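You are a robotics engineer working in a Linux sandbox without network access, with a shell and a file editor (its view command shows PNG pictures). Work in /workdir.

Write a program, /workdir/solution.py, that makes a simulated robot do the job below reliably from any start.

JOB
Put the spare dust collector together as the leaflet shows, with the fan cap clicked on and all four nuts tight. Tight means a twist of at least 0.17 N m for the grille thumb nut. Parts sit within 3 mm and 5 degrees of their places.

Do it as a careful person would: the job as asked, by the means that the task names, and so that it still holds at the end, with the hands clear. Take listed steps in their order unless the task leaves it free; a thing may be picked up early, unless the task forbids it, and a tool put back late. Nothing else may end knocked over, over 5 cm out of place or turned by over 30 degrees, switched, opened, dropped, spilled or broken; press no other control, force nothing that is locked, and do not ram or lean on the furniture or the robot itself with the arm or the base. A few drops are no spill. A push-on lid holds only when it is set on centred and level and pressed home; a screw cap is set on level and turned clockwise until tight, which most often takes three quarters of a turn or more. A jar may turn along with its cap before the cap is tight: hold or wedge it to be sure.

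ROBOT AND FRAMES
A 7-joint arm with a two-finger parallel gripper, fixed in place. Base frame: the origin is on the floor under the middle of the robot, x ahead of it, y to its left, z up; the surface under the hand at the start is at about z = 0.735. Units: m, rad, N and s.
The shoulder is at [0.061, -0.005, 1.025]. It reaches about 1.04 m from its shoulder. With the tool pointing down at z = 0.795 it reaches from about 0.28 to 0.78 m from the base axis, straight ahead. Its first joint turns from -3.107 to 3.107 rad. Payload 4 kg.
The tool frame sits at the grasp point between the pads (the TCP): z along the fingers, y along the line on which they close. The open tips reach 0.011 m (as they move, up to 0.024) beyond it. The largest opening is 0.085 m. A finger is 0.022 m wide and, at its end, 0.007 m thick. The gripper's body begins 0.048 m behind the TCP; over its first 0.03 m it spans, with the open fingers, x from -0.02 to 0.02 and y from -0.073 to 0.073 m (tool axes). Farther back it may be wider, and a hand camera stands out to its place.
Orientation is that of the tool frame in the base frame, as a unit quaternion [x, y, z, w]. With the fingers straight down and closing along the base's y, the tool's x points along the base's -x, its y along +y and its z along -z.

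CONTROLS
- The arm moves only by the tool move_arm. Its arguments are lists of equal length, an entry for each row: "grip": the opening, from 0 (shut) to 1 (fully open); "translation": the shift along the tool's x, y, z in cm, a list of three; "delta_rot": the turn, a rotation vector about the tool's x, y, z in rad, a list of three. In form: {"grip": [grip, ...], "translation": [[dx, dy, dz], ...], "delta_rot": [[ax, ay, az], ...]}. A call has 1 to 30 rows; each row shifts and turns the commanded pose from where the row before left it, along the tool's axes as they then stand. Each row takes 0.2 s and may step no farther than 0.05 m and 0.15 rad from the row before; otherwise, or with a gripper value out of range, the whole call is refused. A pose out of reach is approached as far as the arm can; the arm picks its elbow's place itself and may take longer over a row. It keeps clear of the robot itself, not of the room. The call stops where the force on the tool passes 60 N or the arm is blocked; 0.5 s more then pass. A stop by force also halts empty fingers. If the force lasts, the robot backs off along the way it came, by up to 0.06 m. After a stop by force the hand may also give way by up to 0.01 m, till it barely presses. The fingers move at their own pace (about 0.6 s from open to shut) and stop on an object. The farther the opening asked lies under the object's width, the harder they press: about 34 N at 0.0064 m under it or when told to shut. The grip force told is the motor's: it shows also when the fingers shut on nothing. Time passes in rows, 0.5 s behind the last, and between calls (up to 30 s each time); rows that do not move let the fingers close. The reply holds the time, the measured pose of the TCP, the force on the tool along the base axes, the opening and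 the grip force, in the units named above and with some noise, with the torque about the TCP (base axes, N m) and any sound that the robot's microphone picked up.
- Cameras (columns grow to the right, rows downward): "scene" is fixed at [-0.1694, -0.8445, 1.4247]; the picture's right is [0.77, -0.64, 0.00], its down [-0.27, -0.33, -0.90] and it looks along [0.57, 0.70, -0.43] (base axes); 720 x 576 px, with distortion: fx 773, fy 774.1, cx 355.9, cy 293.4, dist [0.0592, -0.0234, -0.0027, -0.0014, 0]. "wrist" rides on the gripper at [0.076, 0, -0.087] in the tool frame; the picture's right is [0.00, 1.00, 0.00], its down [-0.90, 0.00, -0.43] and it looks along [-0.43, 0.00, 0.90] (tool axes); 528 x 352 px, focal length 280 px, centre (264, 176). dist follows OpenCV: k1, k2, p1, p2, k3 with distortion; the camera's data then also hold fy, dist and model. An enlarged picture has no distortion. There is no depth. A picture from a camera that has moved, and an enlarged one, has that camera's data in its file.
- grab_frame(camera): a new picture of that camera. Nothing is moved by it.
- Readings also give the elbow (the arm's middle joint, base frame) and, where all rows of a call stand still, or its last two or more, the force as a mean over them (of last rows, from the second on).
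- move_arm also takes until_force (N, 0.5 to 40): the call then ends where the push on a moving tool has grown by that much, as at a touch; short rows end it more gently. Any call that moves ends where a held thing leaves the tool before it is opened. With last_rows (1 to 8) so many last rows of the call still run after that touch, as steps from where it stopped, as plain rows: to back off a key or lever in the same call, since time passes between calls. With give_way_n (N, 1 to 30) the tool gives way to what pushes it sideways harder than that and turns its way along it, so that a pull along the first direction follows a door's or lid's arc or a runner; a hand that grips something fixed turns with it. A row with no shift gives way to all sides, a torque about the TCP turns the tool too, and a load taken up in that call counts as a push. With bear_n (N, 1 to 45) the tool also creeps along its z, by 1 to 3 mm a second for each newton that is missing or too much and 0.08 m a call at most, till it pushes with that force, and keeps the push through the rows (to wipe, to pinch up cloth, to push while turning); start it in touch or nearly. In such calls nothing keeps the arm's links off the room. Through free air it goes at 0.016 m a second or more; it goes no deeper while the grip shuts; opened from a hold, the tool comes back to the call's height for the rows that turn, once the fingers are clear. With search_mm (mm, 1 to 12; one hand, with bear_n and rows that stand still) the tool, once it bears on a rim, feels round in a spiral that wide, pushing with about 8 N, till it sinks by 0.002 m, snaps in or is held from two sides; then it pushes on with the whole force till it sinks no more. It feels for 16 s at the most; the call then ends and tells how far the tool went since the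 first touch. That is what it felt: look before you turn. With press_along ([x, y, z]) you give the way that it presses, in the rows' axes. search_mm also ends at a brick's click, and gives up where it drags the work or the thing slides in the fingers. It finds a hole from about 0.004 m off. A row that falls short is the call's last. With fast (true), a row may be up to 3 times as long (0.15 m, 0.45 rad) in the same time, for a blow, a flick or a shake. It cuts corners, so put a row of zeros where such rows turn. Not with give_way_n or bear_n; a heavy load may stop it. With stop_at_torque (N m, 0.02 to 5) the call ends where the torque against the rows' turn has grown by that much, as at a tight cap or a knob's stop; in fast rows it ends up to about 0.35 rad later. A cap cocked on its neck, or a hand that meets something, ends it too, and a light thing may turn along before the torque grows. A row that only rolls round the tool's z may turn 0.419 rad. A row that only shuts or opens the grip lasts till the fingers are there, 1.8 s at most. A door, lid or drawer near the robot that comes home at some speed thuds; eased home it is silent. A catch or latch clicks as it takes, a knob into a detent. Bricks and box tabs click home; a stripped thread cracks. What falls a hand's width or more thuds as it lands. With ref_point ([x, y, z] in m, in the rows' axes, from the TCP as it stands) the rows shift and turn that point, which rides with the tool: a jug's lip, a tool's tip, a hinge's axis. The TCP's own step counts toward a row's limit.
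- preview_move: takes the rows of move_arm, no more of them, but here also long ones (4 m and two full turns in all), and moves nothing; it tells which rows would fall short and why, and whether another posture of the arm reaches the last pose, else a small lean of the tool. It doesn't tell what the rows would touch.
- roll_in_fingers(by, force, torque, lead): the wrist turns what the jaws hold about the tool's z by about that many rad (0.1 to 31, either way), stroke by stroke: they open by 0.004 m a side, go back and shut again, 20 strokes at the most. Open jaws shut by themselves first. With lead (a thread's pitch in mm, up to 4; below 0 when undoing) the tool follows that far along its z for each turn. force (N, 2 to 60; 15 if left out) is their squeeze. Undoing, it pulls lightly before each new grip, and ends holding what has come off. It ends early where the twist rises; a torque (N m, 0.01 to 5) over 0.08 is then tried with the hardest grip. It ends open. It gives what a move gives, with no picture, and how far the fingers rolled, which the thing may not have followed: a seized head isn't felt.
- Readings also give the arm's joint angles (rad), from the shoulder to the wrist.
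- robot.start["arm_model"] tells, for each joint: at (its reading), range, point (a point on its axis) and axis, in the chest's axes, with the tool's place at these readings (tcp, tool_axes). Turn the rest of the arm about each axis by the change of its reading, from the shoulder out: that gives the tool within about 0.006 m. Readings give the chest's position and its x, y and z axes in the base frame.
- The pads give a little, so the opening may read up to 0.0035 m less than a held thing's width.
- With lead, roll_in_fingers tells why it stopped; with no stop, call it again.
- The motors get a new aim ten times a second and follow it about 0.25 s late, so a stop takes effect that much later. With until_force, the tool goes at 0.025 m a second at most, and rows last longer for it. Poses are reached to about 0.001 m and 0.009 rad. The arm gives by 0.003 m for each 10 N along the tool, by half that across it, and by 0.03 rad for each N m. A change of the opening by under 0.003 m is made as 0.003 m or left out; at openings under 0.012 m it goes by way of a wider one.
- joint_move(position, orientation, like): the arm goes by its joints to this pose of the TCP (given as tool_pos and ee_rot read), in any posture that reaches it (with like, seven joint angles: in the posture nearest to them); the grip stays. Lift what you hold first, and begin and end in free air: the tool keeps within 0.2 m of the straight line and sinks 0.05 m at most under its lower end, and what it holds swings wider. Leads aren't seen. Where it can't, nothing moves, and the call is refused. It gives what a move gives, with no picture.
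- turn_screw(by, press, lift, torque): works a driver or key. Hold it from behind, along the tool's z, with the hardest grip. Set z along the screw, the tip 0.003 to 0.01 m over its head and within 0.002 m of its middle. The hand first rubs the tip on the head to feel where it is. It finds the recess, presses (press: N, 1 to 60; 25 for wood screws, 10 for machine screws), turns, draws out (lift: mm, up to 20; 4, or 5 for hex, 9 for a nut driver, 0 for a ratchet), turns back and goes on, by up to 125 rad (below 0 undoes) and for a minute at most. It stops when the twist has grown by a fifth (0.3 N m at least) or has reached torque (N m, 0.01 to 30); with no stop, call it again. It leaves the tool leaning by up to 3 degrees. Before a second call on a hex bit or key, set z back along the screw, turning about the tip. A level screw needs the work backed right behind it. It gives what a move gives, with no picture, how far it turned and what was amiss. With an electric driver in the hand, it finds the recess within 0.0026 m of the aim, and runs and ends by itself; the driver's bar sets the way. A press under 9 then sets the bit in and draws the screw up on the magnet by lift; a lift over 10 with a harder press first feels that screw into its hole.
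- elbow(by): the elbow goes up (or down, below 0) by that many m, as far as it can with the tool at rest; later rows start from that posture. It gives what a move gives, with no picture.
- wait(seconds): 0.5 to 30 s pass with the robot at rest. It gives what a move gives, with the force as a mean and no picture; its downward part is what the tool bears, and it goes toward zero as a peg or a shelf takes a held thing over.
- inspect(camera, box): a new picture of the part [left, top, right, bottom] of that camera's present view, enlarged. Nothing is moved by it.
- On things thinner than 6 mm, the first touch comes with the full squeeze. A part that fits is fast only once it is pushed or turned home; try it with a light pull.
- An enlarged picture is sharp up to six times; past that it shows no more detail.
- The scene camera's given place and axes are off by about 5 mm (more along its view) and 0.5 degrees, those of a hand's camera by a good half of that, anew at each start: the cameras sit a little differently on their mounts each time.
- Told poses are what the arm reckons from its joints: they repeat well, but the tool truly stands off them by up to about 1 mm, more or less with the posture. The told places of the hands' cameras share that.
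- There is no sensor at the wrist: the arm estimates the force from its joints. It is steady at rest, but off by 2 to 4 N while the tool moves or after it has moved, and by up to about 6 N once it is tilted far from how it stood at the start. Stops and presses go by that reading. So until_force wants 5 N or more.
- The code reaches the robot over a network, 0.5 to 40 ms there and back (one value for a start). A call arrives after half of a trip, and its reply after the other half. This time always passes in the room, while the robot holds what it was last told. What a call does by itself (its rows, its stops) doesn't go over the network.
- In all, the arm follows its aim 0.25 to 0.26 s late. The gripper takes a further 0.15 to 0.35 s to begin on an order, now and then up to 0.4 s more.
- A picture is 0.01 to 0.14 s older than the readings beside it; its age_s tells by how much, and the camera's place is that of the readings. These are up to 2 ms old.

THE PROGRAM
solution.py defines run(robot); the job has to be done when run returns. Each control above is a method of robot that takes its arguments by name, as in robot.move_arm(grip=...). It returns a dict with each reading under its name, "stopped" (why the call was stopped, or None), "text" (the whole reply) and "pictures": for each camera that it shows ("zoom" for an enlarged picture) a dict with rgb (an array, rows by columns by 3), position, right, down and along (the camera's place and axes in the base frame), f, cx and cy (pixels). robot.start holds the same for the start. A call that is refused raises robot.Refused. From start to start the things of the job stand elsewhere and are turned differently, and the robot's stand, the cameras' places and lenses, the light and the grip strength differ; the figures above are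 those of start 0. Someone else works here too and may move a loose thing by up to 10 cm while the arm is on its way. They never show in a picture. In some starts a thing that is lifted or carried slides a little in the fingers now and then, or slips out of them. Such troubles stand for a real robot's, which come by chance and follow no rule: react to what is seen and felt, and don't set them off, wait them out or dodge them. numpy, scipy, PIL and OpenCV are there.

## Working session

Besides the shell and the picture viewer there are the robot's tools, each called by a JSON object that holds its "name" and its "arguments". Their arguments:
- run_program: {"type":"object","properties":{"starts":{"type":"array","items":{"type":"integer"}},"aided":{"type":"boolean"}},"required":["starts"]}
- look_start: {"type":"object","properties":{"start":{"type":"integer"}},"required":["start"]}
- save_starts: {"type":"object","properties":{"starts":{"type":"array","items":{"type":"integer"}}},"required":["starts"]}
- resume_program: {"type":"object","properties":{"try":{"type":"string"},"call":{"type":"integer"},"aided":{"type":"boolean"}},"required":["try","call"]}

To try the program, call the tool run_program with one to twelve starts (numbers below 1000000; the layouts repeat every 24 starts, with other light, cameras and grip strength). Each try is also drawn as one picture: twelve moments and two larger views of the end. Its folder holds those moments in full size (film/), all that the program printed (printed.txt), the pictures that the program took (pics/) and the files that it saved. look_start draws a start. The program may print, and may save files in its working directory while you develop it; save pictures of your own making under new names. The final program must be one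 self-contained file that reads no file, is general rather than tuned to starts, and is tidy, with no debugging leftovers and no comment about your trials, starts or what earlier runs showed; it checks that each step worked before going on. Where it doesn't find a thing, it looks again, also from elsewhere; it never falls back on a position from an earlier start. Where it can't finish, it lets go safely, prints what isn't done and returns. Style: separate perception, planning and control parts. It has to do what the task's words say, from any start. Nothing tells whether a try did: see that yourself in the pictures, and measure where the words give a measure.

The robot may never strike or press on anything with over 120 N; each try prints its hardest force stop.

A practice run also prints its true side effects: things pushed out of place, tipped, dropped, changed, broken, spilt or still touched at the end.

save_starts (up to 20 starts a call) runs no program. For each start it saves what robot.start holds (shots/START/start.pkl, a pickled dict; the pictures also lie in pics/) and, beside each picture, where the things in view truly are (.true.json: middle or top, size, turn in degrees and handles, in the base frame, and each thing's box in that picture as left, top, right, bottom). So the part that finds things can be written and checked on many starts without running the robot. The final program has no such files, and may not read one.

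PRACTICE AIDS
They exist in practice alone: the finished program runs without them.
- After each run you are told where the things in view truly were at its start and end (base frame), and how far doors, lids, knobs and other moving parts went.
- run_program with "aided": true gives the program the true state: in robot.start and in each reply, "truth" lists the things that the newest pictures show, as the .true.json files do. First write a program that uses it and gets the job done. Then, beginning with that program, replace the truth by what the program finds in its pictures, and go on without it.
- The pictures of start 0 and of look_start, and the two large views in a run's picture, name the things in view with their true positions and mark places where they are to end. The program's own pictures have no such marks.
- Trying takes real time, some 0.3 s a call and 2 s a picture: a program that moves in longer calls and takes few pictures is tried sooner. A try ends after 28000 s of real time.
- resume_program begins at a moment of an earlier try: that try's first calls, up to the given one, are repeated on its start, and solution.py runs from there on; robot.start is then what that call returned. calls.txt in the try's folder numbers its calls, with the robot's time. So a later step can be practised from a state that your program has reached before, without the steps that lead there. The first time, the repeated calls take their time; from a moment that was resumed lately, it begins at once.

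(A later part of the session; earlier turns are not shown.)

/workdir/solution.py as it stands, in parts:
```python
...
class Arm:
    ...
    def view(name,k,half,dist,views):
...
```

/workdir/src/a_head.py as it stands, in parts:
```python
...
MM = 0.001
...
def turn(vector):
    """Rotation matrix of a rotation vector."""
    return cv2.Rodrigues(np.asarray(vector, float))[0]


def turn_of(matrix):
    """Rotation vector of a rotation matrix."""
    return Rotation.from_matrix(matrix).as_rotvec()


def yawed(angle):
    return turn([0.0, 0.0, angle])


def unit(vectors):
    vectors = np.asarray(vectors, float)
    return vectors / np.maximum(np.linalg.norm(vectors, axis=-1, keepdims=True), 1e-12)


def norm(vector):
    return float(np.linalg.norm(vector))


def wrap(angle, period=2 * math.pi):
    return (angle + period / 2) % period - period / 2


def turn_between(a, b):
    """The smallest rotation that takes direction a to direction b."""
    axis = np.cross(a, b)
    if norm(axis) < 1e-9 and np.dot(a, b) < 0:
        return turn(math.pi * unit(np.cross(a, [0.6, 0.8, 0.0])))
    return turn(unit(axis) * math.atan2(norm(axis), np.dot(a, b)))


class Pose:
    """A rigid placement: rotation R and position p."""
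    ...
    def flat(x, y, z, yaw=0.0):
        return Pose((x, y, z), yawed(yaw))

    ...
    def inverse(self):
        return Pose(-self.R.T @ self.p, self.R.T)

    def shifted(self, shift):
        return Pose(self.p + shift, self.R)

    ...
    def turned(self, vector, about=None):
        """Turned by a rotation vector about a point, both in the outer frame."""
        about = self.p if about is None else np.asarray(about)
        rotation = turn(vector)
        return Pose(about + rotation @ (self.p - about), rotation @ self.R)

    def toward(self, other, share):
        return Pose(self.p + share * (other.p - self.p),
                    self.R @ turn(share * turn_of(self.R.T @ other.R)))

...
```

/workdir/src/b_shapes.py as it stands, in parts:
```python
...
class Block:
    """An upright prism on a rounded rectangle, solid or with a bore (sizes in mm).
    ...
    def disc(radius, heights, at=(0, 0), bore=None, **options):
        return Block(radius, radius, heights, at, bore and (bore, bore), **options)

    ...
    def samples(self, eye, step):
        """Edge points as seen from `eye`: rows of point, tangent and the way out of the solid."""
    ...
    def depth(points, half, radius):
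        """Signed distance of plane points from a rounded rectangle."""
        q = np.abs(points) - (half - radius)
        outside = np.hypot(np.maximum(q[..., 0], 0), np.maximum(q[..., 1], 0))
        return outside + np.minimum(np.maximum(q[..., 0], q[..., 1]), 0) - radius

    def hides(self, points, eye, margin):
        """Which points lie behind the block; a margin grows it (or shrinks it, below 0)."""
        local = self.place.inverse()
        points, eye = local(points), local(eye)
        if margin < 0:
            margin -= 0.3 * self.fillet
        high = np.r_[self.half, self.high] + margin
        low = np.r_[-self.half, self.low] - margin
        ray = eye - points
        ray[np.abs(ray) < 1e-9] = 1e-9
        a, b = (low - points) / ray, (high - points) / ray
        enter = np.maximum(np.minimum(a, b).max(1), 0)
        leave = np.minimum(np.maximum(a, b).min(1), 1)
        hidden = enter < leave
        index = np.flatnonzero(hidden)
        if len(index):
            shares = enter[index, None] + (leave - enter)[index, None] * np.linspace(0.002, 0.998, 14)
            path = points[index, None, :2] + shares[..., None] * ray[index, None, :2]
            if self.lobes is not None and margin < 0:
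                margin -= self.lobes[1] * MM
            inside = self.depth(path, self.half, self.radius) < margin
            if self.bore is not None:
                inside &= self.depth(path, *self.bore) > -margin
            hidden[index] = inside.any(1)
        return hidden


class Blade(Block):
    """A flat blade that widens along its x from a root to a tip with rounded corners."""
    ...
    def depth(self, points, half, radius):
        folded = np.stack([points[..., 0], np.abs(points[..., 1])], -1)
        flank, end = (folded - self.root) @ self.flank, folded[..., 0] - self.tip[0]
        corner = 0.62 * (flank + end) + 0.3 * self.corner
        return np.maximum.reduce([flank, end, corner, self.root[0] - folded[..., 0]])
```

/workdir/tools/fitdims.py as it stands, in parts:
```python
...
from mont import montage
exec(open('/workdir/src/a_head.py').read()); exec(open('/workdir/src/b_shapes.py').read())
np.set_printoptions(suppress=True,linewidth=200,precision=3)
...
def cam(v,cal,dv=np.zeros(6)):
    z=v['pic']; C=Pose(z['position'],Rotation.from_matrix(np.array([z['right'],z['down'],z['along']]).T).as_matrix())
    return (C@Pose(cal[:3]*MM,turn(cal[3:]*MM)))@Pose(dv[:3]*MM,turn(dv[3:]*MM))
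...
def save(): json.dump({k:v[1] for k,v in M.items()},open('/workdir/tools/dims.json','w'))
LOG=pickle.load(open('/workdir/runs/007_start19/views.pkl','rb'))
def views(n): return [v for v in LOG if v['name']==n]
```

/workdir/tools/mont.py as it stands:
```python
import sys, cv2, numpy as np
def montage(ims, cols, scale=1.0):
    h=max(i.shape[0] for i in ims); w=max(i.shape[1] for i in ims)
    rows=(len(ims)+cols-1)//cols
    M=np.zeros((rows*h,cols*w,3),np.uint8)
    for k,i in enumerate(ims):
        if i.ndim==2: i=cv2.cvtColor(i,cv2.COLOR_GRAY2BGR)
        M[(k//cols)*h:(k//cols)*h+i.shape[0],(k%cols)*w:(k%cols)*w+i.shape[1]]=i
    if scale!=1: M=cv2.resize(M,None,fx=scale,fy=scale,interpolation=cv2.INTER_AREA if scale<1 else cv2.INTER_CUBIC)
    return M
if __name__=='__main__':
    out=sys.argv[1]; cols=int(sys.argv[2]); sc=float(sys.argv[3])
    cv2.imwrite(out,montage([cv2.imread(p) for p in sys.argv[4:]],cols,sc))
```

View /workdir/view/m.png

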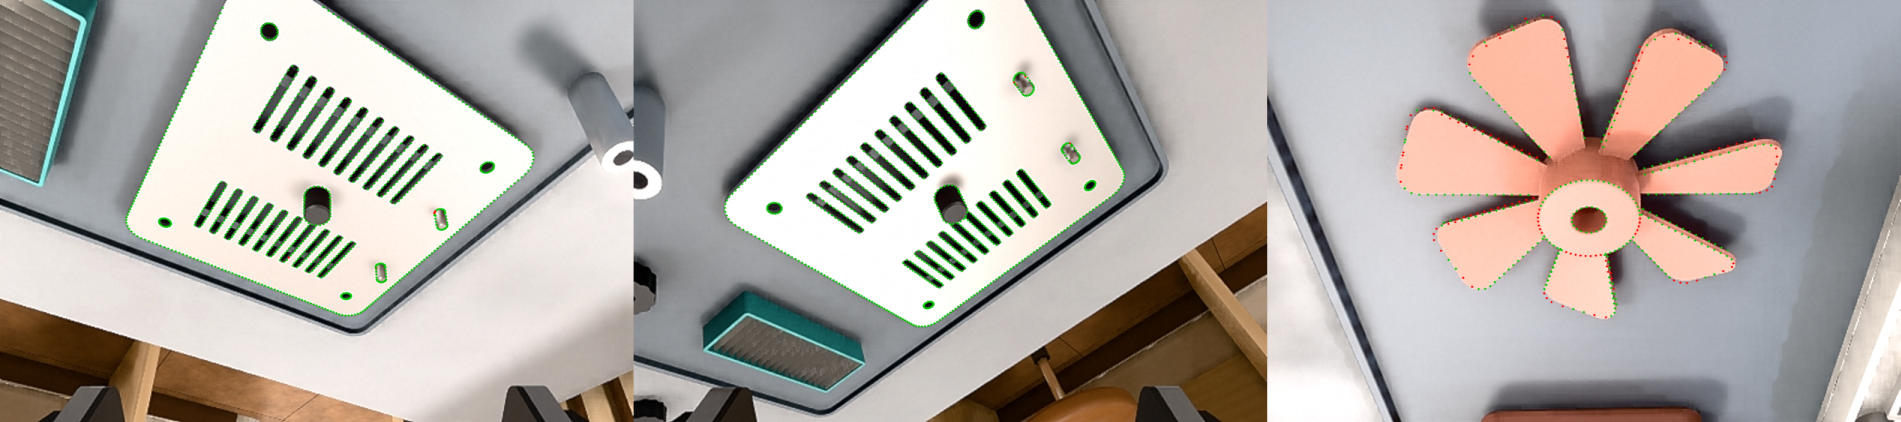

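```bash
cd /workdir
cat > src/c_models.py <<'E'


CORNERS = ((1, 1), (-1, 1), (-1, -1), (1, -1))
STUDS = [(61 * a, 61 * b) for a, b in CORNERS]


class Kind:
    """A kind of part: its blocks (origin in the middle of its underside) and how to tell it.

    `period` is the turn about its axis that maps it onto itself (0 for a round part), and
    `face` the height of the edges by which it is spotted from above.
    """

    def __init__(self, name, count, period, face, blocks):
        self.name, self.count, self.period, self.blocks = name, count, period, blocks
        self.face = face * MM
        corners = np.vstack([block.place(np.array([
            (a * block.half[0], b * block.half[1], height)
            for a, b in CORNERS for height in (block.low, block.high)])) for block in blocks])
        self.half = np.abs(corners[:, :2]).max(0)
        self.height = corners[:, 2].max()
        self.middle = np.array([0.0, 0.0, self.height / 2])
        self.step = min(3.5 * MM, max(0.9 * MM, max(2 * self.half.max(), self.height) / 40))
        self.skin = np.vstack([block.skin() for block in blocks])
        self.radius = float(np.hypot(self.skin[:, 0], self.skin[:, 1]).max())

    def hides(self, points, eye, margin):
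        hidden = np.zeros(len(points), bool)
        for block in self.blocks:
            hidden |= block.hides(points, eye, margin)
        return hidden

    def visible_edges(self, eye):
        rows = np.vstack([block.samples(eye, self.step) for block in self.blocks])
        lifted = rows[:, :3] + 0.3 * MM * unit(eye - rows[:, :3])
        return rows[~self.hides(lifted, eye, -0.12 * MM)]

    def distance(self, points):
        return np.min([block.distance(points) for block in self.blocks], axis=0)


HOUSING = Kind("housing", 1, math.pi / 2, 60.5, [
    Block(80, 12.5, (4, 60.5), bore=(76.5, 9.2)),
    Block(78, 10.5, (0, 11.6), edges=""),
    Block(78, 10.5, (11.5, 11.6), bore=(76.5, 9.2), edges="t"),
    Block(24.5, 5, (11.6, 19), bore=(20.5, 3.4), edges="TtB"),
    *[Block.disc(3, (11.6, 98.9), at, edges="TS", fillet=1.2) for at in STUDS]])

MOTOR = Kind("motor", 1, math.pi / 2, 19.6, [
    Block(19.95, 5.1, (0.4, 19.4), fillet=0.8),
    Block.disc(14, (19.4, 19.8), edges="T"),
    Block.disc(4, (19.8, 42.4), edges="TS", fillet=1.2)])

FAN = Kind("fan wheel", 1, 2 * math.pi / 7, 6, [
    Block.disc(12.9, (0, 17), bore=4.35, edges="Tt"),
    *[Blade((12, 4.15), (47.8, 12.5), 4.5, 1.6,
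            Pose((0, 0, 5.2 * MM), yawed(k * 2 * math.pi / 7) @ turn([0.29, 0, 0])))
      for k in range(7)]])

CAP = Kind("fan cap", 1, 0, 9.6, [Block.disc(9.43, (0.4, 9.9), fillet=1)])

SLEEVE = Kind("spacer sleeve", 4, 0, 49.8, [Block.disc(7.96, (0.3, 49.8), bore=3.6)])

FRAME = Kind("filter frame", 1, math.pi, 22.2, [
    Block(80, 12.5, (0.3, 22.1), bore=(76.9, 9.5)),
    Block(78, 10.5, (0, 5), edges=""),
    Block(78, 10.5, (4.9, 5), bore=(76.9, 9.5), edges="t"),
    Block((2.05, 30), 1, (5, 21.7), edges="T"),
    *[Block.disc(7.55, (5, 23), at, bore=3.45, edges="TtS") for at in STUDS],
    *[Block((23.6, 51.6), 3.1, (5, 10), (x, 0), bore=((20.5, 48.5), 1), edges="Tt")
      for x in (-36, 36)],
    *[Block((17, 14), 1, (4.9, 5), (x, y), bore=((15.85, 12.85), 0.5), edges="t")
      for x in (-36, 36) for y in (-31, 0, 31)]])

FILTER = Kind("filter", 2, math.pi, 16.8, [
    Block((19.95, 47.9), 1.9, (0.1, 16.8), bore=((18, 46.1), 0.5)),
    Block((18.5, 46.5), 0.5, (0, 15), edges="")])

GRILLE = Kind("grille", 1, 2 * math.pi, 3, [
    Block(80, 12.7, (0, 3), edges="T"),
    Block.disc(6.85, (3, 18), fillet=1),
    *[Block.disc(2.9, (3, 13.7), (x, 62), fillet=1) for x in (-26, 26)],
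    *[Block.disc(5, (2.9, 3), at, bore=3.35, edges="t") for at in STUDS],
    *[Block((20, 3), 1, (2.9, 3), (x, y), bore=((18.4, 1.95), 1.9), edges="t")
      for x in (-36, 36) for y in range(-45, 37, 9)]])

NUT = Kind("thumb nut", 4, math.pi / 6, 13.9, [
    Block.disc(12.52, (0.1, 13.9), bore=3.38, lobes=(12, 0.97))])

REST = Kind("wrist rest", 1, math.pi, 22, [Block((42, 15), 9.3, (1.5, 24), fillet=3.5)])

KINDS = (HOUSING, FRAME, GRILLE, FAN, REST, FILTER, MOTOR, NUT, SLEEVE, CAP)

OPENING = 85.1 * MM
PAD_HALF_WIDTH = 11 * MM
CAMERA = Pose((76.3 * MM, 0.1 * MM, -85.8 * MM),
              np.array([[0, 1, 0], [-0.90268, 0, -0.43031], [-0.43031, 0, 0.90268]]).T)


def tip_reach(width):
    """How far the fingertips lie beyond the TCP at an opening."""
    return math.sqrt((57.5 * MM) ** 2 - (width / 2 - 5.7 * MM) ** 2) - 33.3 * MM


def finger_blocks(width):
    """Pads, fingers and links in the tool frame."""
    tip, gap = tip_reach(width) / MM, width / 2 / MM
    sizes = ((11, 0, 7.5, tip - 38, tip), (8, 7, 13.5, tip - 38, tip - 14),
             (19.5, 1, 15, tip - 70, tip - 38), (13.5, 1, 32, tip - 70, tip - 39))
    return [Block((half, (outer - inner) / 2), 0, (low, high), (0, side * (gap + (inner + outer) / 2)))
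            for half, inner, outer, low, high in sizes for side in (-1, 1)]


HAND_BODY = [Block((20, 70), 5, (-95, -52)), Block((38, 43), 30, (-140, -52)),
             Block.disc(47, (-310, -140)), Block((42, 48), 10, (-172, -136), (42, 0)),
             Block((21, 18), 3, (-122, -78), (83, 0))]
E
python3 - <<'E'
s=open('/workdir/src/b_shapes.py').read()
s=s.replace('''    def hides(self, points, eye, margin):''','''    def distance(self, points):
        """Signed distance of points from the block."""
        points = self.place.inverse()(points)
        side = self.depth(points[:, :2], self.half, self.radius)
        if self.bore is not None:
            side = np.maximum(side, -self.depth(points[:, :2], *self.bore))
        upright = np.maximum(points[:, 2] - self.high, self.low - points[:, 2])
        outside = np.hypot(np.maximum(side, 0), np.maximum(upright, 0))
        return outside + np.minimum(np.maximum(side, upright), 0)

    def skin(self, step=5 * MM):
        """Points on the block's upright faces."""
        rim = self.rim(step)[0]
        heights = np.linspace(self.low, self.high, 1 + int((self.high - self.low) / step + 0.9))
        return self.place(np.vstack([np.c_[rim, np.full(len(rim), z)] for z in heights]))

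    def hides(self, points, eye, margin):''',1)
open('/workdir/src/b_shapes.py','w').write(s)
E
cat > src/d_fit.py <<'E'


# =============================================================================
# Perception
# =============================================================================

DIRECTIONS = 8


def sample(image, pixels):
    """Bilinear values of an image at an array of (column, row) points."""
    pixels = np.asarray(pixels, np.float32)
    grid = pixels.reshape(len(pixels), -1, 2)
    values = cv2.remap(image, grid, None, cv2.INTER_LINEAR, borderMode=cv2.BORDER_REPLICATE)
    return values.reshape(pixels.shape[:-1] + image.shape[2:])


def gradients(image, blur):
    smooth = cv2.GaussianBlur(image, (0, 0), blur)
    return (cv2.Scharr(smooth, cv2.CV_32F, 1, 0, scale=1 / 32),
            cv2.Scharr(smooth, cv2.CV_32F, 0, 1, scale=1 / 32))


def direction_bins(normals):
    angles = np.arctan2(normals[..., 1], normals[..., 0])
    return np.round(angles / math.pi * DIRECTIONS).astype(int) % DIRECTIONS


def edge_distances(gx, gy, floor):
    """For each direction, the distance of every pixel from the nearest edge that faces that way."""
    xx, yy, xy = (gx * gx).mean(2), (gy * gy).mean(2), (gx * gy).mean(2)
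    angle = 0.5 * np.arctan2(2 * xy, xx - yy)
    strength = np.sqrt(xx + yy) * 16
    edges = cv2.Canny((strength * np.cos(angle)).astype(np.int16),
                      (strength * np.sin(angle)).astype(np.int16),
                      16 * floor, 26 * floor, L2gradient=True) > 0
    maps = []
    for k in range(DIRECTIONS):
        facing = np.abs(wrap(angle - k * math.pi / DIRECTIONS, math.pi)) < math.pi / DIRECTIONS
        maps.append(cv2.distanceTransform((~(edges & facing)).astype(np.uint8), cv2.DIST_L2, 3))
    return np.minimum(maps, 99.0)


class View:
    """An enlarged picture of the hand camera, with the tool pose and opening it was taken at."""

    def __init__(self, picture, mount, width):
        self.image = np.asarray(picture["rgb"], np.float32)
        self.size = np.array(self.image.shape[1::-1])
        self.f = picture["f"]
        self.centre = np.array([picture["cx"], picture["cy"]]) - 0.5
        axes = np.array([picture["right"], picture["down"], picture["along"]]).T
        self.told = Pose(picture["position"], Rotation.from_matrix(axes).as_matrix())
        self.camera = self.told @ mount
        self.tool = self.told @ CAMERA.inverse()
        self.fingers = finger_blocks(width)
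        self.gx, self.gy = gradients(self.image, 0.8)
        grain = float(np.percentile(np.sqrt((self.gx ** 2 + self.gy ** 2).mean(2)), 30))
        self.floor = min(max(1.6, 3.0 * grain), 4.5)
        self.distances = edge_distances(self.gx, self.gy, self.floor)

    def project(self, points):
        local = self.camera.inverse()(points)
        return self.centre + self.f * local[..., :2] / np.maximum(local[..., 2:], 1e-3)

    def shows(self, points, others=(), border=3):
        """Which points lie in the picture, clear of the fingers and of the other parts."""
        pixels = self.project(points)
        seen = ((pixels > border) & (pixels < self.size - 1 - border)).all(1)
        local = self.tool.inverse()
        for block in self.fingers:
            seen &= ~block.hides(local(points), local(self.camera.p), 1.0 * MM)
        for kind, pose in others:
            local = pose.inverse()
            lifted = points + 1.5 * MM * unit(self.camera.p - points)
            seen &= ~kind.hides(local(lifted), local(self.camera.p), 0.4 * MM)
        return seen

    def motion(self, points, about):
        """Pixel motion of points for each shift along, and turn about, the base axes (n, 2, 6)."""
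        local = self.camera.inverse()(points)
        slope = np.zeros((len(points), 2, 3))
        slope[:, 0, 0] = slope[:, 1, 1] = 1
        slope[:, :, 2] = -local[:, :2] / local[:, 2:]
        slope = slope * (self.f / local[:, 2])[:, None, None] @ self.camera.R.T
        return np.concatenate([slope, np.cross((points - about)[:, None], slope)], axis=2)

    def nearest_edges(self, pixels, normals, reach):
        """Offset along each normal to the best edge within reach, and whether there is one."""
        steps = np.arange(-math.ceil(reach) - 1, math.ceil(reach) + 1.1, 0.5)
        line = pixels[:, None] + steps[None, :, None] * normals[:, None]
        tangents = normals[:, ::-1] * (-1, 1)
        gx, gy = (np.mean([sample(g, line + k * tangents[:, None]) for k in (-1.2, 0, 1.2)], axis=0)
                  for g in (self.gx, self.gy))
        nx, ny = normals[:, 0, None, None], normals[:, 1, None, None]
        across = np.sqrt(((gx * nx + gy * ny) ** 2).mean(2))
        along = np.sqrt(((gy * nx - gx * ny) ** 2).mean(2))
        middle = across[:, 1:-1]
        peak = ((middle >= across[:, 2:]) & (middle > across[:, :-2]) & (middle > self.floor)
                & (along[:, 1:-1] < 0.6 * middle))
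        merit = peak * np.sqrt(np.minimum(middle, 25)) * np.exp(-(steps[1:-1] / reach) ** 2 * 1.5)
        best, rows = merit.argmax(1) + 1, np.arange(len(pixels))
        before, here, after = (across[rows, best + k] for k in (-1, 0, 1))
        offsets = steps[best] + 0.25 * (before - after) / np.minimum(before - 2 * here + after, -1e-6)
        found = (merit.max(1) > 0) & (np.abs(offsets) <= reach)
        return np.where(found, offsets, 0.0), found


def spread(shift, angles, axes=None):
    """Covariance of a pose from deviations (mm and degrees) along the given axes."""
    deviations = np.r_[np.broadcast_to(shift, 3) * MM, np.radians(np.broadcast_to(angles, 3))]
    frame = np.kron(np.eye(2), np.eye(3) if axes is None else axes)
    return frame @ np.diag(deviations ** 2) @ frame.T


def nudged(kind, pose, change):
    """The pose after a shift and a turn about the part's middle."""
    return pose.turned(change[3:], pose(kind.middle)).shifted(change[:3])


def change_between(kind, start, end):
    return np.r_[end(kind.middle) - start(kind.middle), turn_of(end.R @ start.R.T)]


class Match:
    """A model laid on one picture: its pose, how much of it was found and how firmly."""

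    def __init__(self, pose, support=0.0, share=0.0, information=None, covariance=None):
        self.pose, self.support, self.share = pose, support, share
        self.information, self.covariance = information, covariance


def model_edges(kind, pose, view, others):
    """Edge points of a model that the view should show, their pixels, normals and share of all."""
    rows = kind.visible_edges(pose.inverse()(view.camera.p))
    points = pose(rows[:, :3])
    pixels = view.project(points)
    tangents = view.project(points + 1e-4 * rows[:, 3:6] @ pose.R.T) - pixels
    seen = view.shows(points, others) if len(points) else np.zeros(0, bool)
    normals = unit(tangents[:, ::-1] * (-1, 1))
    return points[seen], pixels[seen], normals[seen], seen.sum() / max(len(seen), 1)


def coarse_change(view, pixels, normals, motion, covariance):
    """The change of pose, within the covariance, that best lays the points on the picture's edges."""
    random = np.random.default_rng(0)
    chosen = random.permutation(len(pixels))[:220]
    pixels, bins = pixels[chosen], direction_bins(normals[chosen])
    root = np.linalg.cholesky(covariance + 1e-14 * np.eye(6))
    motion = motion[chosen] @ root
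    extent = math.sqrt((motion ** 2).sum((1, 2)).mean())
    if extent < 1.5:
        return np.zeros(6)
    motion = motion.reshape(-1, 6).astype(np.float32)
    trials, scale = random.normal(size=(2500, 6)) * 1.2, 1.0
    trials[0] = 0
    while True:
        tolerance = max(1.5, 0.3 * scale * extent)
        moved = (trials.astype(np.float32) @ motion.T).reshape(len(trials), -1, 2) + pixels + 0.5
        columns = np.clip(moved[..., 0].astype(int), 0, view.size[0] - 1)
        rows = np.clip(moved[..., 1].astype(int), 0, view.size[1] - 1)
        merit = np.maximum(0, 1 - view.distances[bins, rows, columns] / (1.5 * tolerance)).mean(1)
        best = trials[np.argsort(0.002 * (trials ** 2).sum(1) - merit)[:25]]
        if scale * extent < 2.0:
            return root @ best[0]
        scale *= 0.5
        trials = np.repeat(best, 32, axis=0) + random.normal(size=(800, 6)) * scale * 0.7
        trials[:25] = best


def match(kind, view, guess, covariance, others=()):
    """Lay a model on a picture, starting from a guess of the given covariance."""
    pose = guess
    points, pixels, normals, share = model_edges(kind, pose, view, others)
    if len(points) < 12:
        return Match(guess)
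    pose = nudged(kind, pose, coarse_change(
        view, pixels, normals, view.motion(points, pose(kind.middle)), covariance))
    prior = np.linalg.inv(covariance + 1e-14 * np.eye(6))
    pixel_size = norm(pose(kind.middle) - view.camera.p) / view.f
    noise = math.hypot(0.3, 0.05 * MM / pixel_size)
    for reach in (9, 6, 4):
        points, pixels, normals, share = model_edges(kind, pose, view, others)
        if len(points) < 12:
            return Match(guess)
        local = pose.inverse()(points)
        for _ in range(3):
            points = pose(local)
            offsets, found = view.nearest_edges(view.project(points), normals, reach * noise + 0.5)
            slope = np.einsum("ni,nij->nj", normals, view.motion(points, pose(kind.middle)))
            weights = found / (1 + (offsets / (0.4 * reach * noise)) ** 2)
            weights *= min(1.0, 30 / len(points)) / noise ** 2
            information = slope.T @ (slope * weights[:, None])
            pull = slope.T @ (offsets * weights) - prior @ change_between(kind, guess, pose)
            pose = nudged(kind, pose, np.linalg.solve(information + prior, pull))
    support = float((found & (np.abs(offsets) < 3 * noise)).mean())
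    return Match(pose, support, share, information, np.linalg.inv(information + prior))
E
cat > tools/dev.py <<'E'
import sys,pickle,json,os,glob,time
sys.path.insert(0,'/workdir/tools')
from mont import montage
for f in sorted(glob.glob('/workdir/src/[a-y]_*.py')): exec(compile(open(f).read(),f,'exec'))
np.set_printoptions(suppress=True,linewidth=200,precision=2)
TK={'dust collector housing':HOUSING,'fan motor':MOTOR,'fan wheel':FAN,'fan cap':CAP,'wrist rest':REST,'pleated filter':FILTER,'grille thumb nut':NUT,'spacer sleeve':SLEEVE,'filter frame':FRAME,'slotted grille':GRILLE}
def tpose(t): return Pose.flat(t['centre'][0],t['centre'][1],t['foot_top_z'][0] if t['tilt']<1 else t['centre'][2]-0.009,np.radians(t['yaw']))
def draw(view,items,scale=2,others=()):
    im=cv2.resize(view.image[...,::-1].astype(np.uint8),None,fx=scale,fy=scale,interpolation=cv2.INTER_CUBIC)
    for kind,pose in items:
        P,px,n,sh=model_edges(kind,pose,view,others)
        if len(P)==0: continue
        off,f=view.nearest_edges(px,n,2.0)
        for p,g,o in zip(px,f,off): cv2.circle(im,tuple(np.round((p+0.5)*scale*8-4).astype(int)),9,(0,200,0) if g and abs(o)<1.2 else (0,0,255),-1,cv2.LINE_AA,3)
    return im
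E
cat > /tmp/t.py <<'E'
exec(open('/workdir/tools/dev.py').read())
LOG=pickle.load(open('/workdir/runs/007_start19/views.pkl','rb')); cal=np.load('/workdir/tools/cal19.npy'); mount=Pose(cal[:3]*MM,turn(cal[3:]*MM))
rng=np.random.default_rng(1)
for v in LOG[::2]:
    t0=time.time(); view=View(v['pic'],mount,0.085); t1=time.time(); k=TK[v['name']]; T=tpose(v['truth'])
    if k is FAN: T=Pose.flat(0.6393,0.286,0.739,-0.997)
    cov=spread((3,3,2.5),(0.3,0.3,4)); res=[]
    for i in range(5):
        g=nudged(k,T,np.linalg.cholesky(cov)@rng.normal(size=6)); m=match(k,view,g,cov)
        res.append(np.r_[change_between(k,T,m.pose)[[0,1,2]]*1000,np.degrees(wrap(m.pose.yaw-T.yaw)),m.support])
    res=np.array(res); print(f"{k.name:14s} floor {view.floor:.1f} tv {t1-t0:.2f} tm {(time.time()-t1)/5:.2f}",np.median(res,0),'range',np.ptp(res,axis=0),'sd',np.sqrt(np.diag(m.covariance))[:3]*1000)
E
python3 /tmp/t.py
```

```text
housing        floor 2.0 tv 0.10 tm 0.10 [ 0.27 -0.1  -0.83  0.21  0.83] range [0.02 0.04 0.04 0.   0.  ] sd [0.06 0.07 0.21]
housing        floor 2.0 tv 0.07 tm 0.11 [ 0.4   0.28 -0.42  0.23  0.88] range [0.06 0.02 0.08 0.02 0.  ] sd [0.08 0.06 0.21]
housing        floor 1.8 tv 0.06 tm 0.09 [ 0.61  0.09 -0.87  0.23  0.85] range [0.1  0.02 0.08 0.02 0.  ] sd [0.08 0.06 0.21]
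housing        floor 1.8 tv 0.06 tm 0.09 [ 0.47  0.25 -0.57  0.23  0.88] range [0.01 0.02 0.1  0.   0.01] sd [0.06 0.08 0.21]
housing        floor 1.8 tv 0.06 tm 0.09 [ 0.06  0.24 -0.5   0.22  0.84] range [0.02 0.01 0.21 0.01 0.  ] sd [0.08 0.07 0.22]
housing        floor 1.6 tv 0.06 tm 0.06 [ 0.63  1.73 -0.42 -0.24  0.52] range [0.6  5.13 4.36 1.23 0.33] sd [0.16 0.27 0.42]
motor          floor 1.6 tv 0.06 tm 0.05 [-0.12 -0.04 -0.29  0.22  0.99] range [0.03 0.04 0.28 0.05 0.01] sd [0.03 0.02 0.18]
motor          floor 1.6 tv 0.07 tm 0.05 [-0.17  0.09 -0.18  0.07  0.97] range [0.01 0.02 0.05 0.02 0.  ] sd [0.03 0.05 0.19]
motor          floor 1.6 tv 0.05 tm 0.06 [-0.16  0.39 -0.06  0.2   0.93] range [0.02 0.03 0.19 0.12 0.02] sd [0.04 0.04 0.19]
fan wheel      floor 1.6 tv 0.06 tm 0.06 [ 0.07 -0.32  0.39 -0.04  0.76] range [0.18 0.02 1.98 0.1  0.03] sd [0.05 0.04 0.37]
fan wheel      floor 1.6 tv 0.08 tm 0.06 [-0.17  0.13  1.37 -0.04  0.78] range [0.03 0.04 0.22 0.04 0.01] sd [0.04 0.08 0.36]
fan wheel      floor 1.6 tv 0.07 tm 0.06 [ 0.46 -0.14  2.15 -0.    0.77] range [0.27 0.45 2.19 0.08 0.05] sd [0.05 0.08 0.32]
fan cap        floor 1.6 tv 0.06 tm 0.03 [ 0.54 -0.21 -0.42  3.    0.93] range [ 0.07  0.03  0.2  11.76  0.09] sd [0.03 0.02 0.3 ]
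fan cap        floor 1.6 tv 0.06 tm 0.03 [ 0.33 -0.03  0.28 -1.92  0.89] range [ 0.86  2.64 11.15  8.13  0.05] sd [0.03 0.08 0.34]
fan cap        floor 1.6 tv 0.06 tm 0.03 [ 0.3   0.27 -0.25  0.22  0.98] range [0.04 0.07 0.32 9.96 0.04] sd [0.04 0.06 0.29]
wrist rest     floor 1.6 tv 0.06 tm 0.03 [ 0.42 -0.15  0.7   0.08  0.98] range [0.11 0.01 0.27 0.15 0.  ] sd [0.07 0.04 0.17]
wrist rest     floor 1.6 tv 0.05 tm 0.03 [ 0.46  0.04  0.67 -0.02  0.96] range [0.14 0.05 0.36 0.19 0.03] sd [0.08 0.06 0.21]
wrist rest     floor 1.6 tv 0.06 tm 0.03 [0.63 0.45 0.71 0.02 0.98] range [0.07 0.05 0.38 0.1  0.  ] sd [0.04 0.06 0.2 ]
filter frame   floor 1.6 tv 0.06 tm 0.13 [ 0.32 -0.25 -0.12 -0.01  0.82] range [0.01 0.02 0.09 0.01 0.  ] sd [0.07 0.06 0.2 ]
filter frame   floor 1.6 tv 0.06 tm 0.14 [0.24 0.17 0.08 0.03 0.91] range [0.03 0.03 0.13 0.03 0.  ] sd [0.08 0.06 0.2 ]
filter frame   floor 1.6 tv 0.06 tm 0.12 [0.47 0.4  0.38 0.01 0.91] range [0.05 0.03 0.19 0.04 0.01] sd [0.07 0.08 0.21]
filter         floor 1.6 tv 0.06 tm 0.04 [ 0.39 -0.47 -0.31  0.11  1.  ] range [0.17 0.04 0.36 0.03 0.  ] sd [0.04 0.04 0.15]
filter         floor 1.6 tv 0.06 tm 0.05 [ 0.58 -0.09 -0.29  0.12  0.88] range [0.21 0.04 0.38 0.03 0.12] sd [0.05 0.05 0.19]
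filter         floor 1.6 tv 0.06 tm 0.04 [0.51 0.31 0.08 0.12 0.96] range [0.05 0.01 0.19 0.06 0.01] sd [0.04 0.04 0.17]
thumb nut      floor 1.6 tv 0.06 tm 0.03 [ 0.03 -0.45  0.03  0.29  0.92] range [0.04 0.03 0.24 0.06 0.01] sd [0.03 0.03 0.28]
thumb nut      floor 1.6 tv 0.06 tm 0.04 [-0.01 -0.22  0.35  0.3   0.86] range [0.02 0.05 0.12 0.08 0.02] sd [0.04 0.06 0.27]
thumb nut      floor 1.6 tv 0.06 tm 0.04 [ 0.28 -0.67  1.32  0.28  0.98] range [0.02 0.05 0.27 0.14 0.02] sd [0.03 0.05 0.26]
spacer sleeve  floor 1.6 tv 0.06 tm 0.02 [-0.05 -0.81 -2.15 -0.35  0.94] range [0.04 0.05 0.79 5.66 0.03] sd [0.04 0.05 0.72]
spacer sleeve  floor 1.6 tv 0.06 tm 0.04 [ 0.04 -0.54 -1.92  5.13  0.91] range [0.6  1.03 5.32 5.49 0.19] sd [0.06 0.1  0.53]
spacer sleeve  floor 1.6 tv 0.06 tm 0.03 [ 0.52 -0.16 -0.9  -0.85  0.93] range [0.04 0.11 0.71 7.54 0.01] sd [0.04 0.11 0.52]
grille         floor 1.6 tv 0.05 tm 0.11 [-0.01 -0.47 -0.03  0.04  0.99] range [0.01 0.08 0.16 0.05 0.  ] sd [0.07 0.09 0.25]
grille         floor 1.6 tv 0.07 tm 0.11 [ 0.15 -0.36 -0.41  0.01  0.99] range [0.04 0.05 0.16 0.04 0.  ] sd [0.06 0.09 0.24]
grille         floor 1.6 tv 0.06 tm 0.10 [ 0.57 -0.58 -0.23  0.    0.98] range [0.03 0.09 0.17 0.05 0.  ] sd [0.08 0.09 0.25]
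```

```bash
cd /workdir; cat > src/g_reach.py <<'E'


# =============================================================================
# Planning
# =============================================================================

TOOL_DOWN = np.diag([-1.0, 1.0, -1.0])
SPIN_LIMIT = 2.85


class Reach:
    """What the arm can reach with its elbow up, from the arm model.

    The tool's orientation is told by its lean (a level rotation vector) and its spin, which is
    0 with the camera on the far side and is bounded by the last joint.
    """

    def __init__(self, start):
        model, chest = start["arm_model"], Pose(start["chest position"], np.array(start["chest axes"]).T)
        points, axes = chest(model["point"]), unit(np.array(model["axis"]) @ chest.R.T)
        self.shoulder = np.r_[points[0, :2], points[1, 2]]
        self.upper = abs((points[3] - points[1]) @ axes[2])
        self.fore = abs((points[5] - points[3]) @ axes[4])
        self.hand = abs((chest(model["tcp"]) - points[5]) @ axes[6])
        self.longest = self.upper + self.fore - 22 * MM

    def wrist(self, tool):
        return tool.p - self.hand * tool.R[:, 2] - self.shoulder

    def bearing(self, point):
        return math.atan2(point[1] - self.shoulder[1], point[0] - self.shoulder[0])

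    def radius(self, point):
        return norm(np.asarray(point)[:2] - self.shoulder[:2])

    def joints(self, tool):
        wrist = self.wrist(tool)
        span = min(norm(wrist), self.upper + self.fore)
        elbow = math.acos(np.clip(
            (span ** 2 - self.upper ** 2 - self.fore ** 2) / (2 * self.upper * self.fore), -1, 1))
        base = math.atan2(wrist[1], wrist[0])
        lift = (math.atan2(norm(wrist[:2]), wrist[2])
                - math.atan2(self.fore * math.sin(elbow), self.upper + self.fore * math.cos(elbow)))
        rest = (yawed(base) @ turn([0, lift + elbow, 0])).T @ tool.R @ yawed(math.pi)
        twist = math.atan2(rest[1, 2], rest[0, 2])
        bend = math.acos(np.clip(rest[2, 2], -1, 1))
        roll = math.atan2(rest[2, 1], -rest[2, 0])
        return np.array([base, lift, 0.0, elbow, -twist, bend, -roll])

    def allows(self, tool):
        if not 0.27 < norm(self.wrist(tool)) <= self.longest:
            return False
        joints = self.joints(tool)
        return (0.15 < joints[5] < 1.95 and abs(joints[4]) < 1.45 and abs(joints[6]) < SPIN_LIMIT
                and abs(self.lean_and_spin(tool)[1]) < SPIN_LIMIT
                and abs(joints[6] - self.lean_and_spin(tool)[1]) < 2.0)

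    def lean_and_spin(self, tool):
        lean = turn_of(turn_between(-UP, tool.R[:, 2]))
        upright = Pose(R=turn(-lean) @ tool.R @ TOOL_DOWN)
        return lean, wrap(upright.yaw - self.bearing(tool.p) + math.pi)

    def orientation(self, point, lean, spin):
        return turn(lean) @ yawed(self.bearing(point) + spin - math.pi) @ TOOL_DOWN

    def outward_lean(self, point, angle):
        return yawed(self.bearing(point)) @ np.array([0.0, -angle, 0.0])

    def drawn_in(self, tool):
        """The pose, shifted toward the base as far as it is out of reach."""
        wrist = self.wrist(tool)
        room = math.sqrt(max((self.longest + 5 * MM) ** 2 - wrist[2] ** 2, 0.01))
        return tool.shifted(np.r_[unit(wrist[:2]) * min(0.0, room - norm(wrist[:2])), 0.0])
E
cat > src/k_arm.py <<'E'


# =============================================================================
# Control
# =============================================================================

class Setback(Exception):
    """A step went wrong in a way that trying it anew may mend."""


class Slipped(Setback):
    """The held part has left the fingers."""


class Arm:
    """Moves the tool along poses of the base frame and keeps the latest readings."""

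    def __init__(self, robot):
        self.robot = robot
        self.opening = OPENING
        self.mount = Pose()
        self.read(robot.start)
        self.aim = self.pose

    def read(self, reply):
        self.reply = reply
        self.pose = Pose(reply["tool_pos"], Rotation.from_quat(reply["ee_rot"]).as_matrix())
        self.joints = np.array(reply["joint angles"])
        self.width = reply["width"]
        self.force = np.array(reply.get("mean force", reply["wrist_force"]))
        self.stopped = reply.get("stopped") or ""
        return reply

    def rows(self, poses, **options):
        """One call that runs through the poses. Returns whether it ran to its end."""
        shifts, turns, last = [], [], self.aim
        for pose in poses:
            shifts.append((last.R.T @ (pose.p - last.p) * 100).tolist())
            turns.append(turn_of(last.R.T @ pose.R).tolist())
            last = pose
        grip = float(np.clip(self.opening / OPENING, 0, 1))
        self.read(self.robot.move_arm(grip=[grip] * len(poses), translation=shifts,
                                      delta_rot=turns, **options))
        if self.stopped or "bear_n" in options or "give_way_n" in options:
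            self.aim = self.pose
        elif norm(self.pose.p - last.p) > 1e-6 + 3 * MM or options:
            self.aim = last
        else:
            self.aim = last.toward(self.pose, 0.25) if np.any(shifts) or np.any(turns) else last
        return not self.stopped

    def follow(self, corners, step=30 * MM, swing=0.13, **options):
        """Go through the poses in rows of at most that step and swing."""
        poses, last = [], self.aim
        for corner in corners:
            count = max(1, math.ceil(norm(corner.p - last.p) / step - 1e-6),
                        math.ceil(norm(turn_of(last.R.T @ corner.R)) / swing - 1e-6))
            poses += [last.toward(corner, (k + 1) / count) for k in range(count)]
            last = corner
        return all(self.rows(poses[k:k + 30], **options) for k in range(0, len(poses), 30))

    def rest(self, rows=2, **options):
        return self.rows([self.aim] * rows, **options)

    def set_opening(self, opening):
        self.opening = min(max(opening, 0.0), OPENING)
        self.rest(1)

    def jump(self, pose, joints):
        """Go to a pose by the joints, in the posture nearest to the given one."""
        self.read(self.robot.joint_move(position=pose.p.tolist(),
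                                        orientation=Rotation.from_matrix(pose.R).as_quat().tolist(),
                                        like=np.clip(joints, -3.0, 3.0).tolist()))
        self.aim = self.pose

    def picture(self, box):
        reply = self.robot.inspect(camera="wrist", box=[int(round(side)) for side in box])
        return View(reply["pictures"]["zoom"], self.mount, self.width)
E
cat > tools/build.sh <<'E'
#!/bin/bash
# usage: build.sh [extra dev file]
cd /workdir; cat src/[a-y]_*.py "$@" > solution.py; python3 -m py_compile solution.py && wc -l solution.py
E
chmod +x tools/build.sh; mkdir -p dev; cat > dev/collect.py <<'E'

import pickle
np.set_printoptions(suppress=True,linewidth=200,precision=3)
def run(robot):
    arm=Arm(robot); reach=Reach(robot.start); log=[]
    print(reach.__dict__)
    T={}
    for t in robot.start['truth']: T.setdefault(t['name'],[]).append(t)
    def view_pose(pt,dist,spins,row=112,lean0=-0.25):
        ray=CAMERA.R@unit([0,(row-176)/279.5,1])
        best=None
        for spin in spins:
            for side in (1,0.5,0):
              for lean in np.arange(0,0.9,0.05):
                R=reach.orientation(pt,reach.outward_lean(pt,lean),spin)@turn([0,0.23*side,0])
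                tool=Pose(pt-dist*R@ray-R@CAMERA.p,R)
                if reach.allows(tool):
                    c=math.acos(-(R@ray)[2])
                    if best is None or c<best[0]: best=(c,tool)
        return best
    def go(tool):
        la,sa=reach.lean_and_spin(arm.aim); lb,sb=reach.lean_and_spin(tool); a=arm.aim
        sa=arm.joints[6]+wrap(sa-arm.joints[6])
        n=int(max(norm(tool.p-a.p)/0.04,abs(sb-sa)/0.12,norm(lb-la)/0.1))+1; P=[]
        for k in range(1,n+1):
            s=k/n; p=a.p+s*(tool.p-a.p); P.append(reach.drawn_in(Pose(p,reach.orientation(p,la+s*(lb-la),sa+s*(sb-sa)))))
        ok=arm.follow(P+[tool],step=0.045,swing=0.145)
        print('go',tool.p,'ok',ok,arm.stopped,'err',(arm.pose.p-tool.p)*1000,'q',arm.joints,'ik',reach.joints(tool),arm.reply['t'])
    def shot(box,tag):
        r=robot.inspect(camera='wrist',box=box); log.append(dict(tag=tag,pic=r['pictures']['zoom'],truth=r['truth'],width=arm.width))
    for x,ys in ((0.45,(-0.42,-0.13,0.16,0.45,0.7)),(0.72,(0.7,0.45,0.16,-0.13,-0.42))):
        for y in ys:
            b=view_pose(np.array([x,y,0.75]),0.40,[1.57])
            if b is None: print('none',x,y); continue
            print('oblique',b[0]); go(b[1]); shot([96,0,432,224],'survey')
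    c=np.array(T['dust collector housing'][0]['centre'])
    for spin,dist in ((2.6,0.33),(1.3,0.30),(0,0.33),(-1.3,0.30),(-2.6,0.33)):
        b=view_pose(c,dist,[spin]); go(b[1]); shot([96,0,432,224],'calib')
    for spin,lean,pitch in ((-2.6,0.35,0),(-1.57,0,-0.4),(1.57,0,-0.4),(2.6,0.35,0)):
        ray=CAMERA.R@unit([0,(112-176)/279.5,1])
        for extra in np.arange(0,0.6,0.05):
            R=reach.orientation(c,reach.outward_lean(c,lean+extra),spin)@turn([0,pitch,0]); tool=Pose(c-0.30*R@ray-R@CAMERA.p,R)
            if reach.allows(tool): go(tool); shot([96,0,432,224],'tilt'); break
    pickle.dump(dict(log=log,truth=robot.start['truth']),open('log.pkl','wb'))
E
tools/build.sh dev/collect.py
```

```text
793 solution.py
```

{"name": "run_program", "arguments": {"starts": [28], "aided": true}}

```text
start 28: the program ran to its end; ended at 57 s after 39 calls; force stops 0; side effects: none; picture: runs/008_start28/film.png
truly, at the start (base frame, m): dust collector housing middle [0.645, 0.245, 0.784], turned -16.0 degrees; fan motor middle [0.57, 0.499, 0.76], turned -43.0 degrees; fan wheel middle [0.679, 0.479, 0.748], turned -90.0 degrees; spacer sleeve middle [0.678, 0.077, 0.764], turned -42.0 degrees; spacer sleeve middle [0.59, -0.065, 0.764], turned -171.0 degrees; spacer sleeve middle [0.777, 0.141, 0.76], turned 46.0 degrees; spacer sleeve middle [0.584, -0.121, 0.764], turned 3.0 degrees; filter frame middle [0.58, 0.628, 0.75], turned -178.0 degrees; pleated filter middle [0.414, 0.58, 0.743], turned 162.0 degrees; pleated filter middle [0.564, -0.198, 0.747], turned 113.0 degrees; slotted grille middle [0.782, -0.172, 0.754], turned -120.0 degrees; wrist rest middle [0.763, 0.482, 0.751], turned -90.0 degrees; fan cap middle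 [0.4, 0.429, 0.74], turned -90.0 degrees; grille thumb nut middle [0.577, 0.078, 0.746], turned 171.0 degrees; grille thumb nut middle [0.667, -0.01, 0.746], turned 120.0 degrees; grille thumb nut middle [0.405, -0.139, 0.742], turned -92.0 degrees
truly, at the end (base frame, m): dust collector housing middle [0.645, 0.245, 0.784], turned -16.0 degrees; fan motor middle [0.57, 0.499, 0.76], turned -43.0 degrees; fan wheel middle [0.679, 0.479, 0.748], turned -90.0 degrees; spacer sleeve middle [0.678, 0.077, 0.764], turned -42.0 degrees; spacer sleeve middle [0.59, -0.065, 0.764], turned -171.0 degrees; spacer sleeve middle [0.777, 0.141, 0.76], turned 46.0 degrees; spacer sleeve middle [0.584, -0.121, 0.764], turned 3.0 degrees; filter frame middle [0.58, 0.628, 0.75], turned -178.0 degrees; pleated filter middle [0.414, 0.58, 0.743], turned 162.0 degrees; pleated filter middle [0.564, -0.198, 0.747], turned 113.0 degrees; slotted grille middle [0.782, -0.172, 0.754], turned -120.0 degrees; wrist rest middle [0.763, 0.482, 0.751], turned -90.0 degrees; fan cap middle [0.4, 0.429, 0.74], turned -90.0 degrees; grille thumb nut middle [0.577, 0.078, 0.746], turned 171.0 degrees; grille thumb nut middle [0.667, -0.01, 0.746], turned 120.0 degrees; grille thumb nut middle [0.405, -0.139, 0.742], turned -92.0 degrees

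go [0.656 0.546 1.005] ok True  err [-0.319 -0.51   1.035] q [ 0.424  1.066 -0.843  0.585  0.478  1.108  1.649] ik [ 0.618  0.969  0.     0.607 -0.372  1.095  1.924] 19.4
oblique 0.30018179853831867
go [0.68  0.352 1.036] ok True  err [-0.435 -0.516  0.356] q [ 0.185  0.962 -0.84   0.606  0.44   1.426  1.573] ik [ 0.393  0.87   0.     0.614 -0.289  1.417  1.82 ] 21.2
oblique 0.10054216899449753
go [0.705 0.096 1.048] ok True  err [ 0.074 -0.048 -0.535] q [-0.141  0.949 -0.791  0.52   0.4    1.691  1.548] ik [ 0.032  0.873  0.     0.53  -0.247  1.685  1.753] 23.5
oblique 0.10054216899449753
go [ 0.679 -0.182  1.048] ok True  err [-0.512 -0.558 -0.735] q [-0.586  0.925 -0.754  0.569  0.358  1.667  1.559] ik [-0.402  0.845  0.     0.587 -0.247  1.657  1.762] 25.8
oblique 0.27055597566004225
go [ 0.644 -0.4    1.044] ok True  err [-0.027 -0.439 -0.445] q [-0.806  0.932 -0.623  0.522  0.396  1.51   1.517] ik [-0.661  0.875  0.     0.543 -0.138  1.486  1.674] 27.9
go [0.66  0.219 1.018] ok True  err [ 0.186  0.852 -0.065] q [ 0.099  1.007 -0.948  0.525  0.66   1.77   2.454] ik [ 0.293  0.895  0.     0.554 -0.118  1.701  2.701] 32.0
go [0.652 0.188 0.983] ok True  err [ 0.226 -0.038 -0.449] q [-0.093  0.913 -0.82   0.869  0.401  1.471  1.21 ] ik [ 0.194  0.794  0.     0.889 -0.231  1.446  1.531] 35.0
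go [0.595 0.224 1.014] ok True  err [0.263 0.245 0.107] q [ 0.133  0.562 -0.461  1.279  0.29   1.141 -0.202] ik [ 0.397  0.518  0.     1.291  0.     1.118 -0.   ] 38.1
go [0.609 0.29  0.983] ok True  err [ 0.617  0.545 -0.449] q [ 0.571  0.798 -0.065  0.887  0.274  1.449 -1.548] ik [ 0.6    0.795  0.     0.888  0.231  1.447 -1.531] 41.3
go [0.637 0.274 1.018] ok True  err [ 0.557 -0.147 -0.085] q [ 0.539  0.894  0.161  0.557 -0.007  1.7   -2.658] ik [ 0.501  0.896  0.     0.554  0.118  1.702 -2.701] 44.3
go [0.586 0.226 0.982] ok True  err [ 0.155 -0.382  0.04 ] q [ 0.443  0.445  0.058  1.559 -0.037  0.791 -2.578] ik [ 0.409  0.444  0.     1.56   0.006  0.787 -2.615] 46.0
go [0.672 0.18  0.979] ok True  err [-0.121 -0.789 -0.095] q [ 0.03   0.993 -0.281  0.576 -0.159  1.672 -1.384] ik [ 0.104  0.976  0.     0.585 -0.385  1.693 -1.304] 48.8
go [0.618 0.31  0.979] ok True  err [0.317 0.046 0.005] q [ 0.578  1.007 -0.438  0.576  0.738  1.756  1.196] ik [0.69  0.975 0.    0.586 0.385 1.693 1.303] 54.6
go [0.59  0.216 0.982] ok True  err [ 0.297 -0.272  0.675] q [-0.18   0.618 -0.932  1.539  0.693  0.93   2.086] ik [ 0.385  0.444  0.     1.561 -0.006  0.786  2.616] 57.3
```

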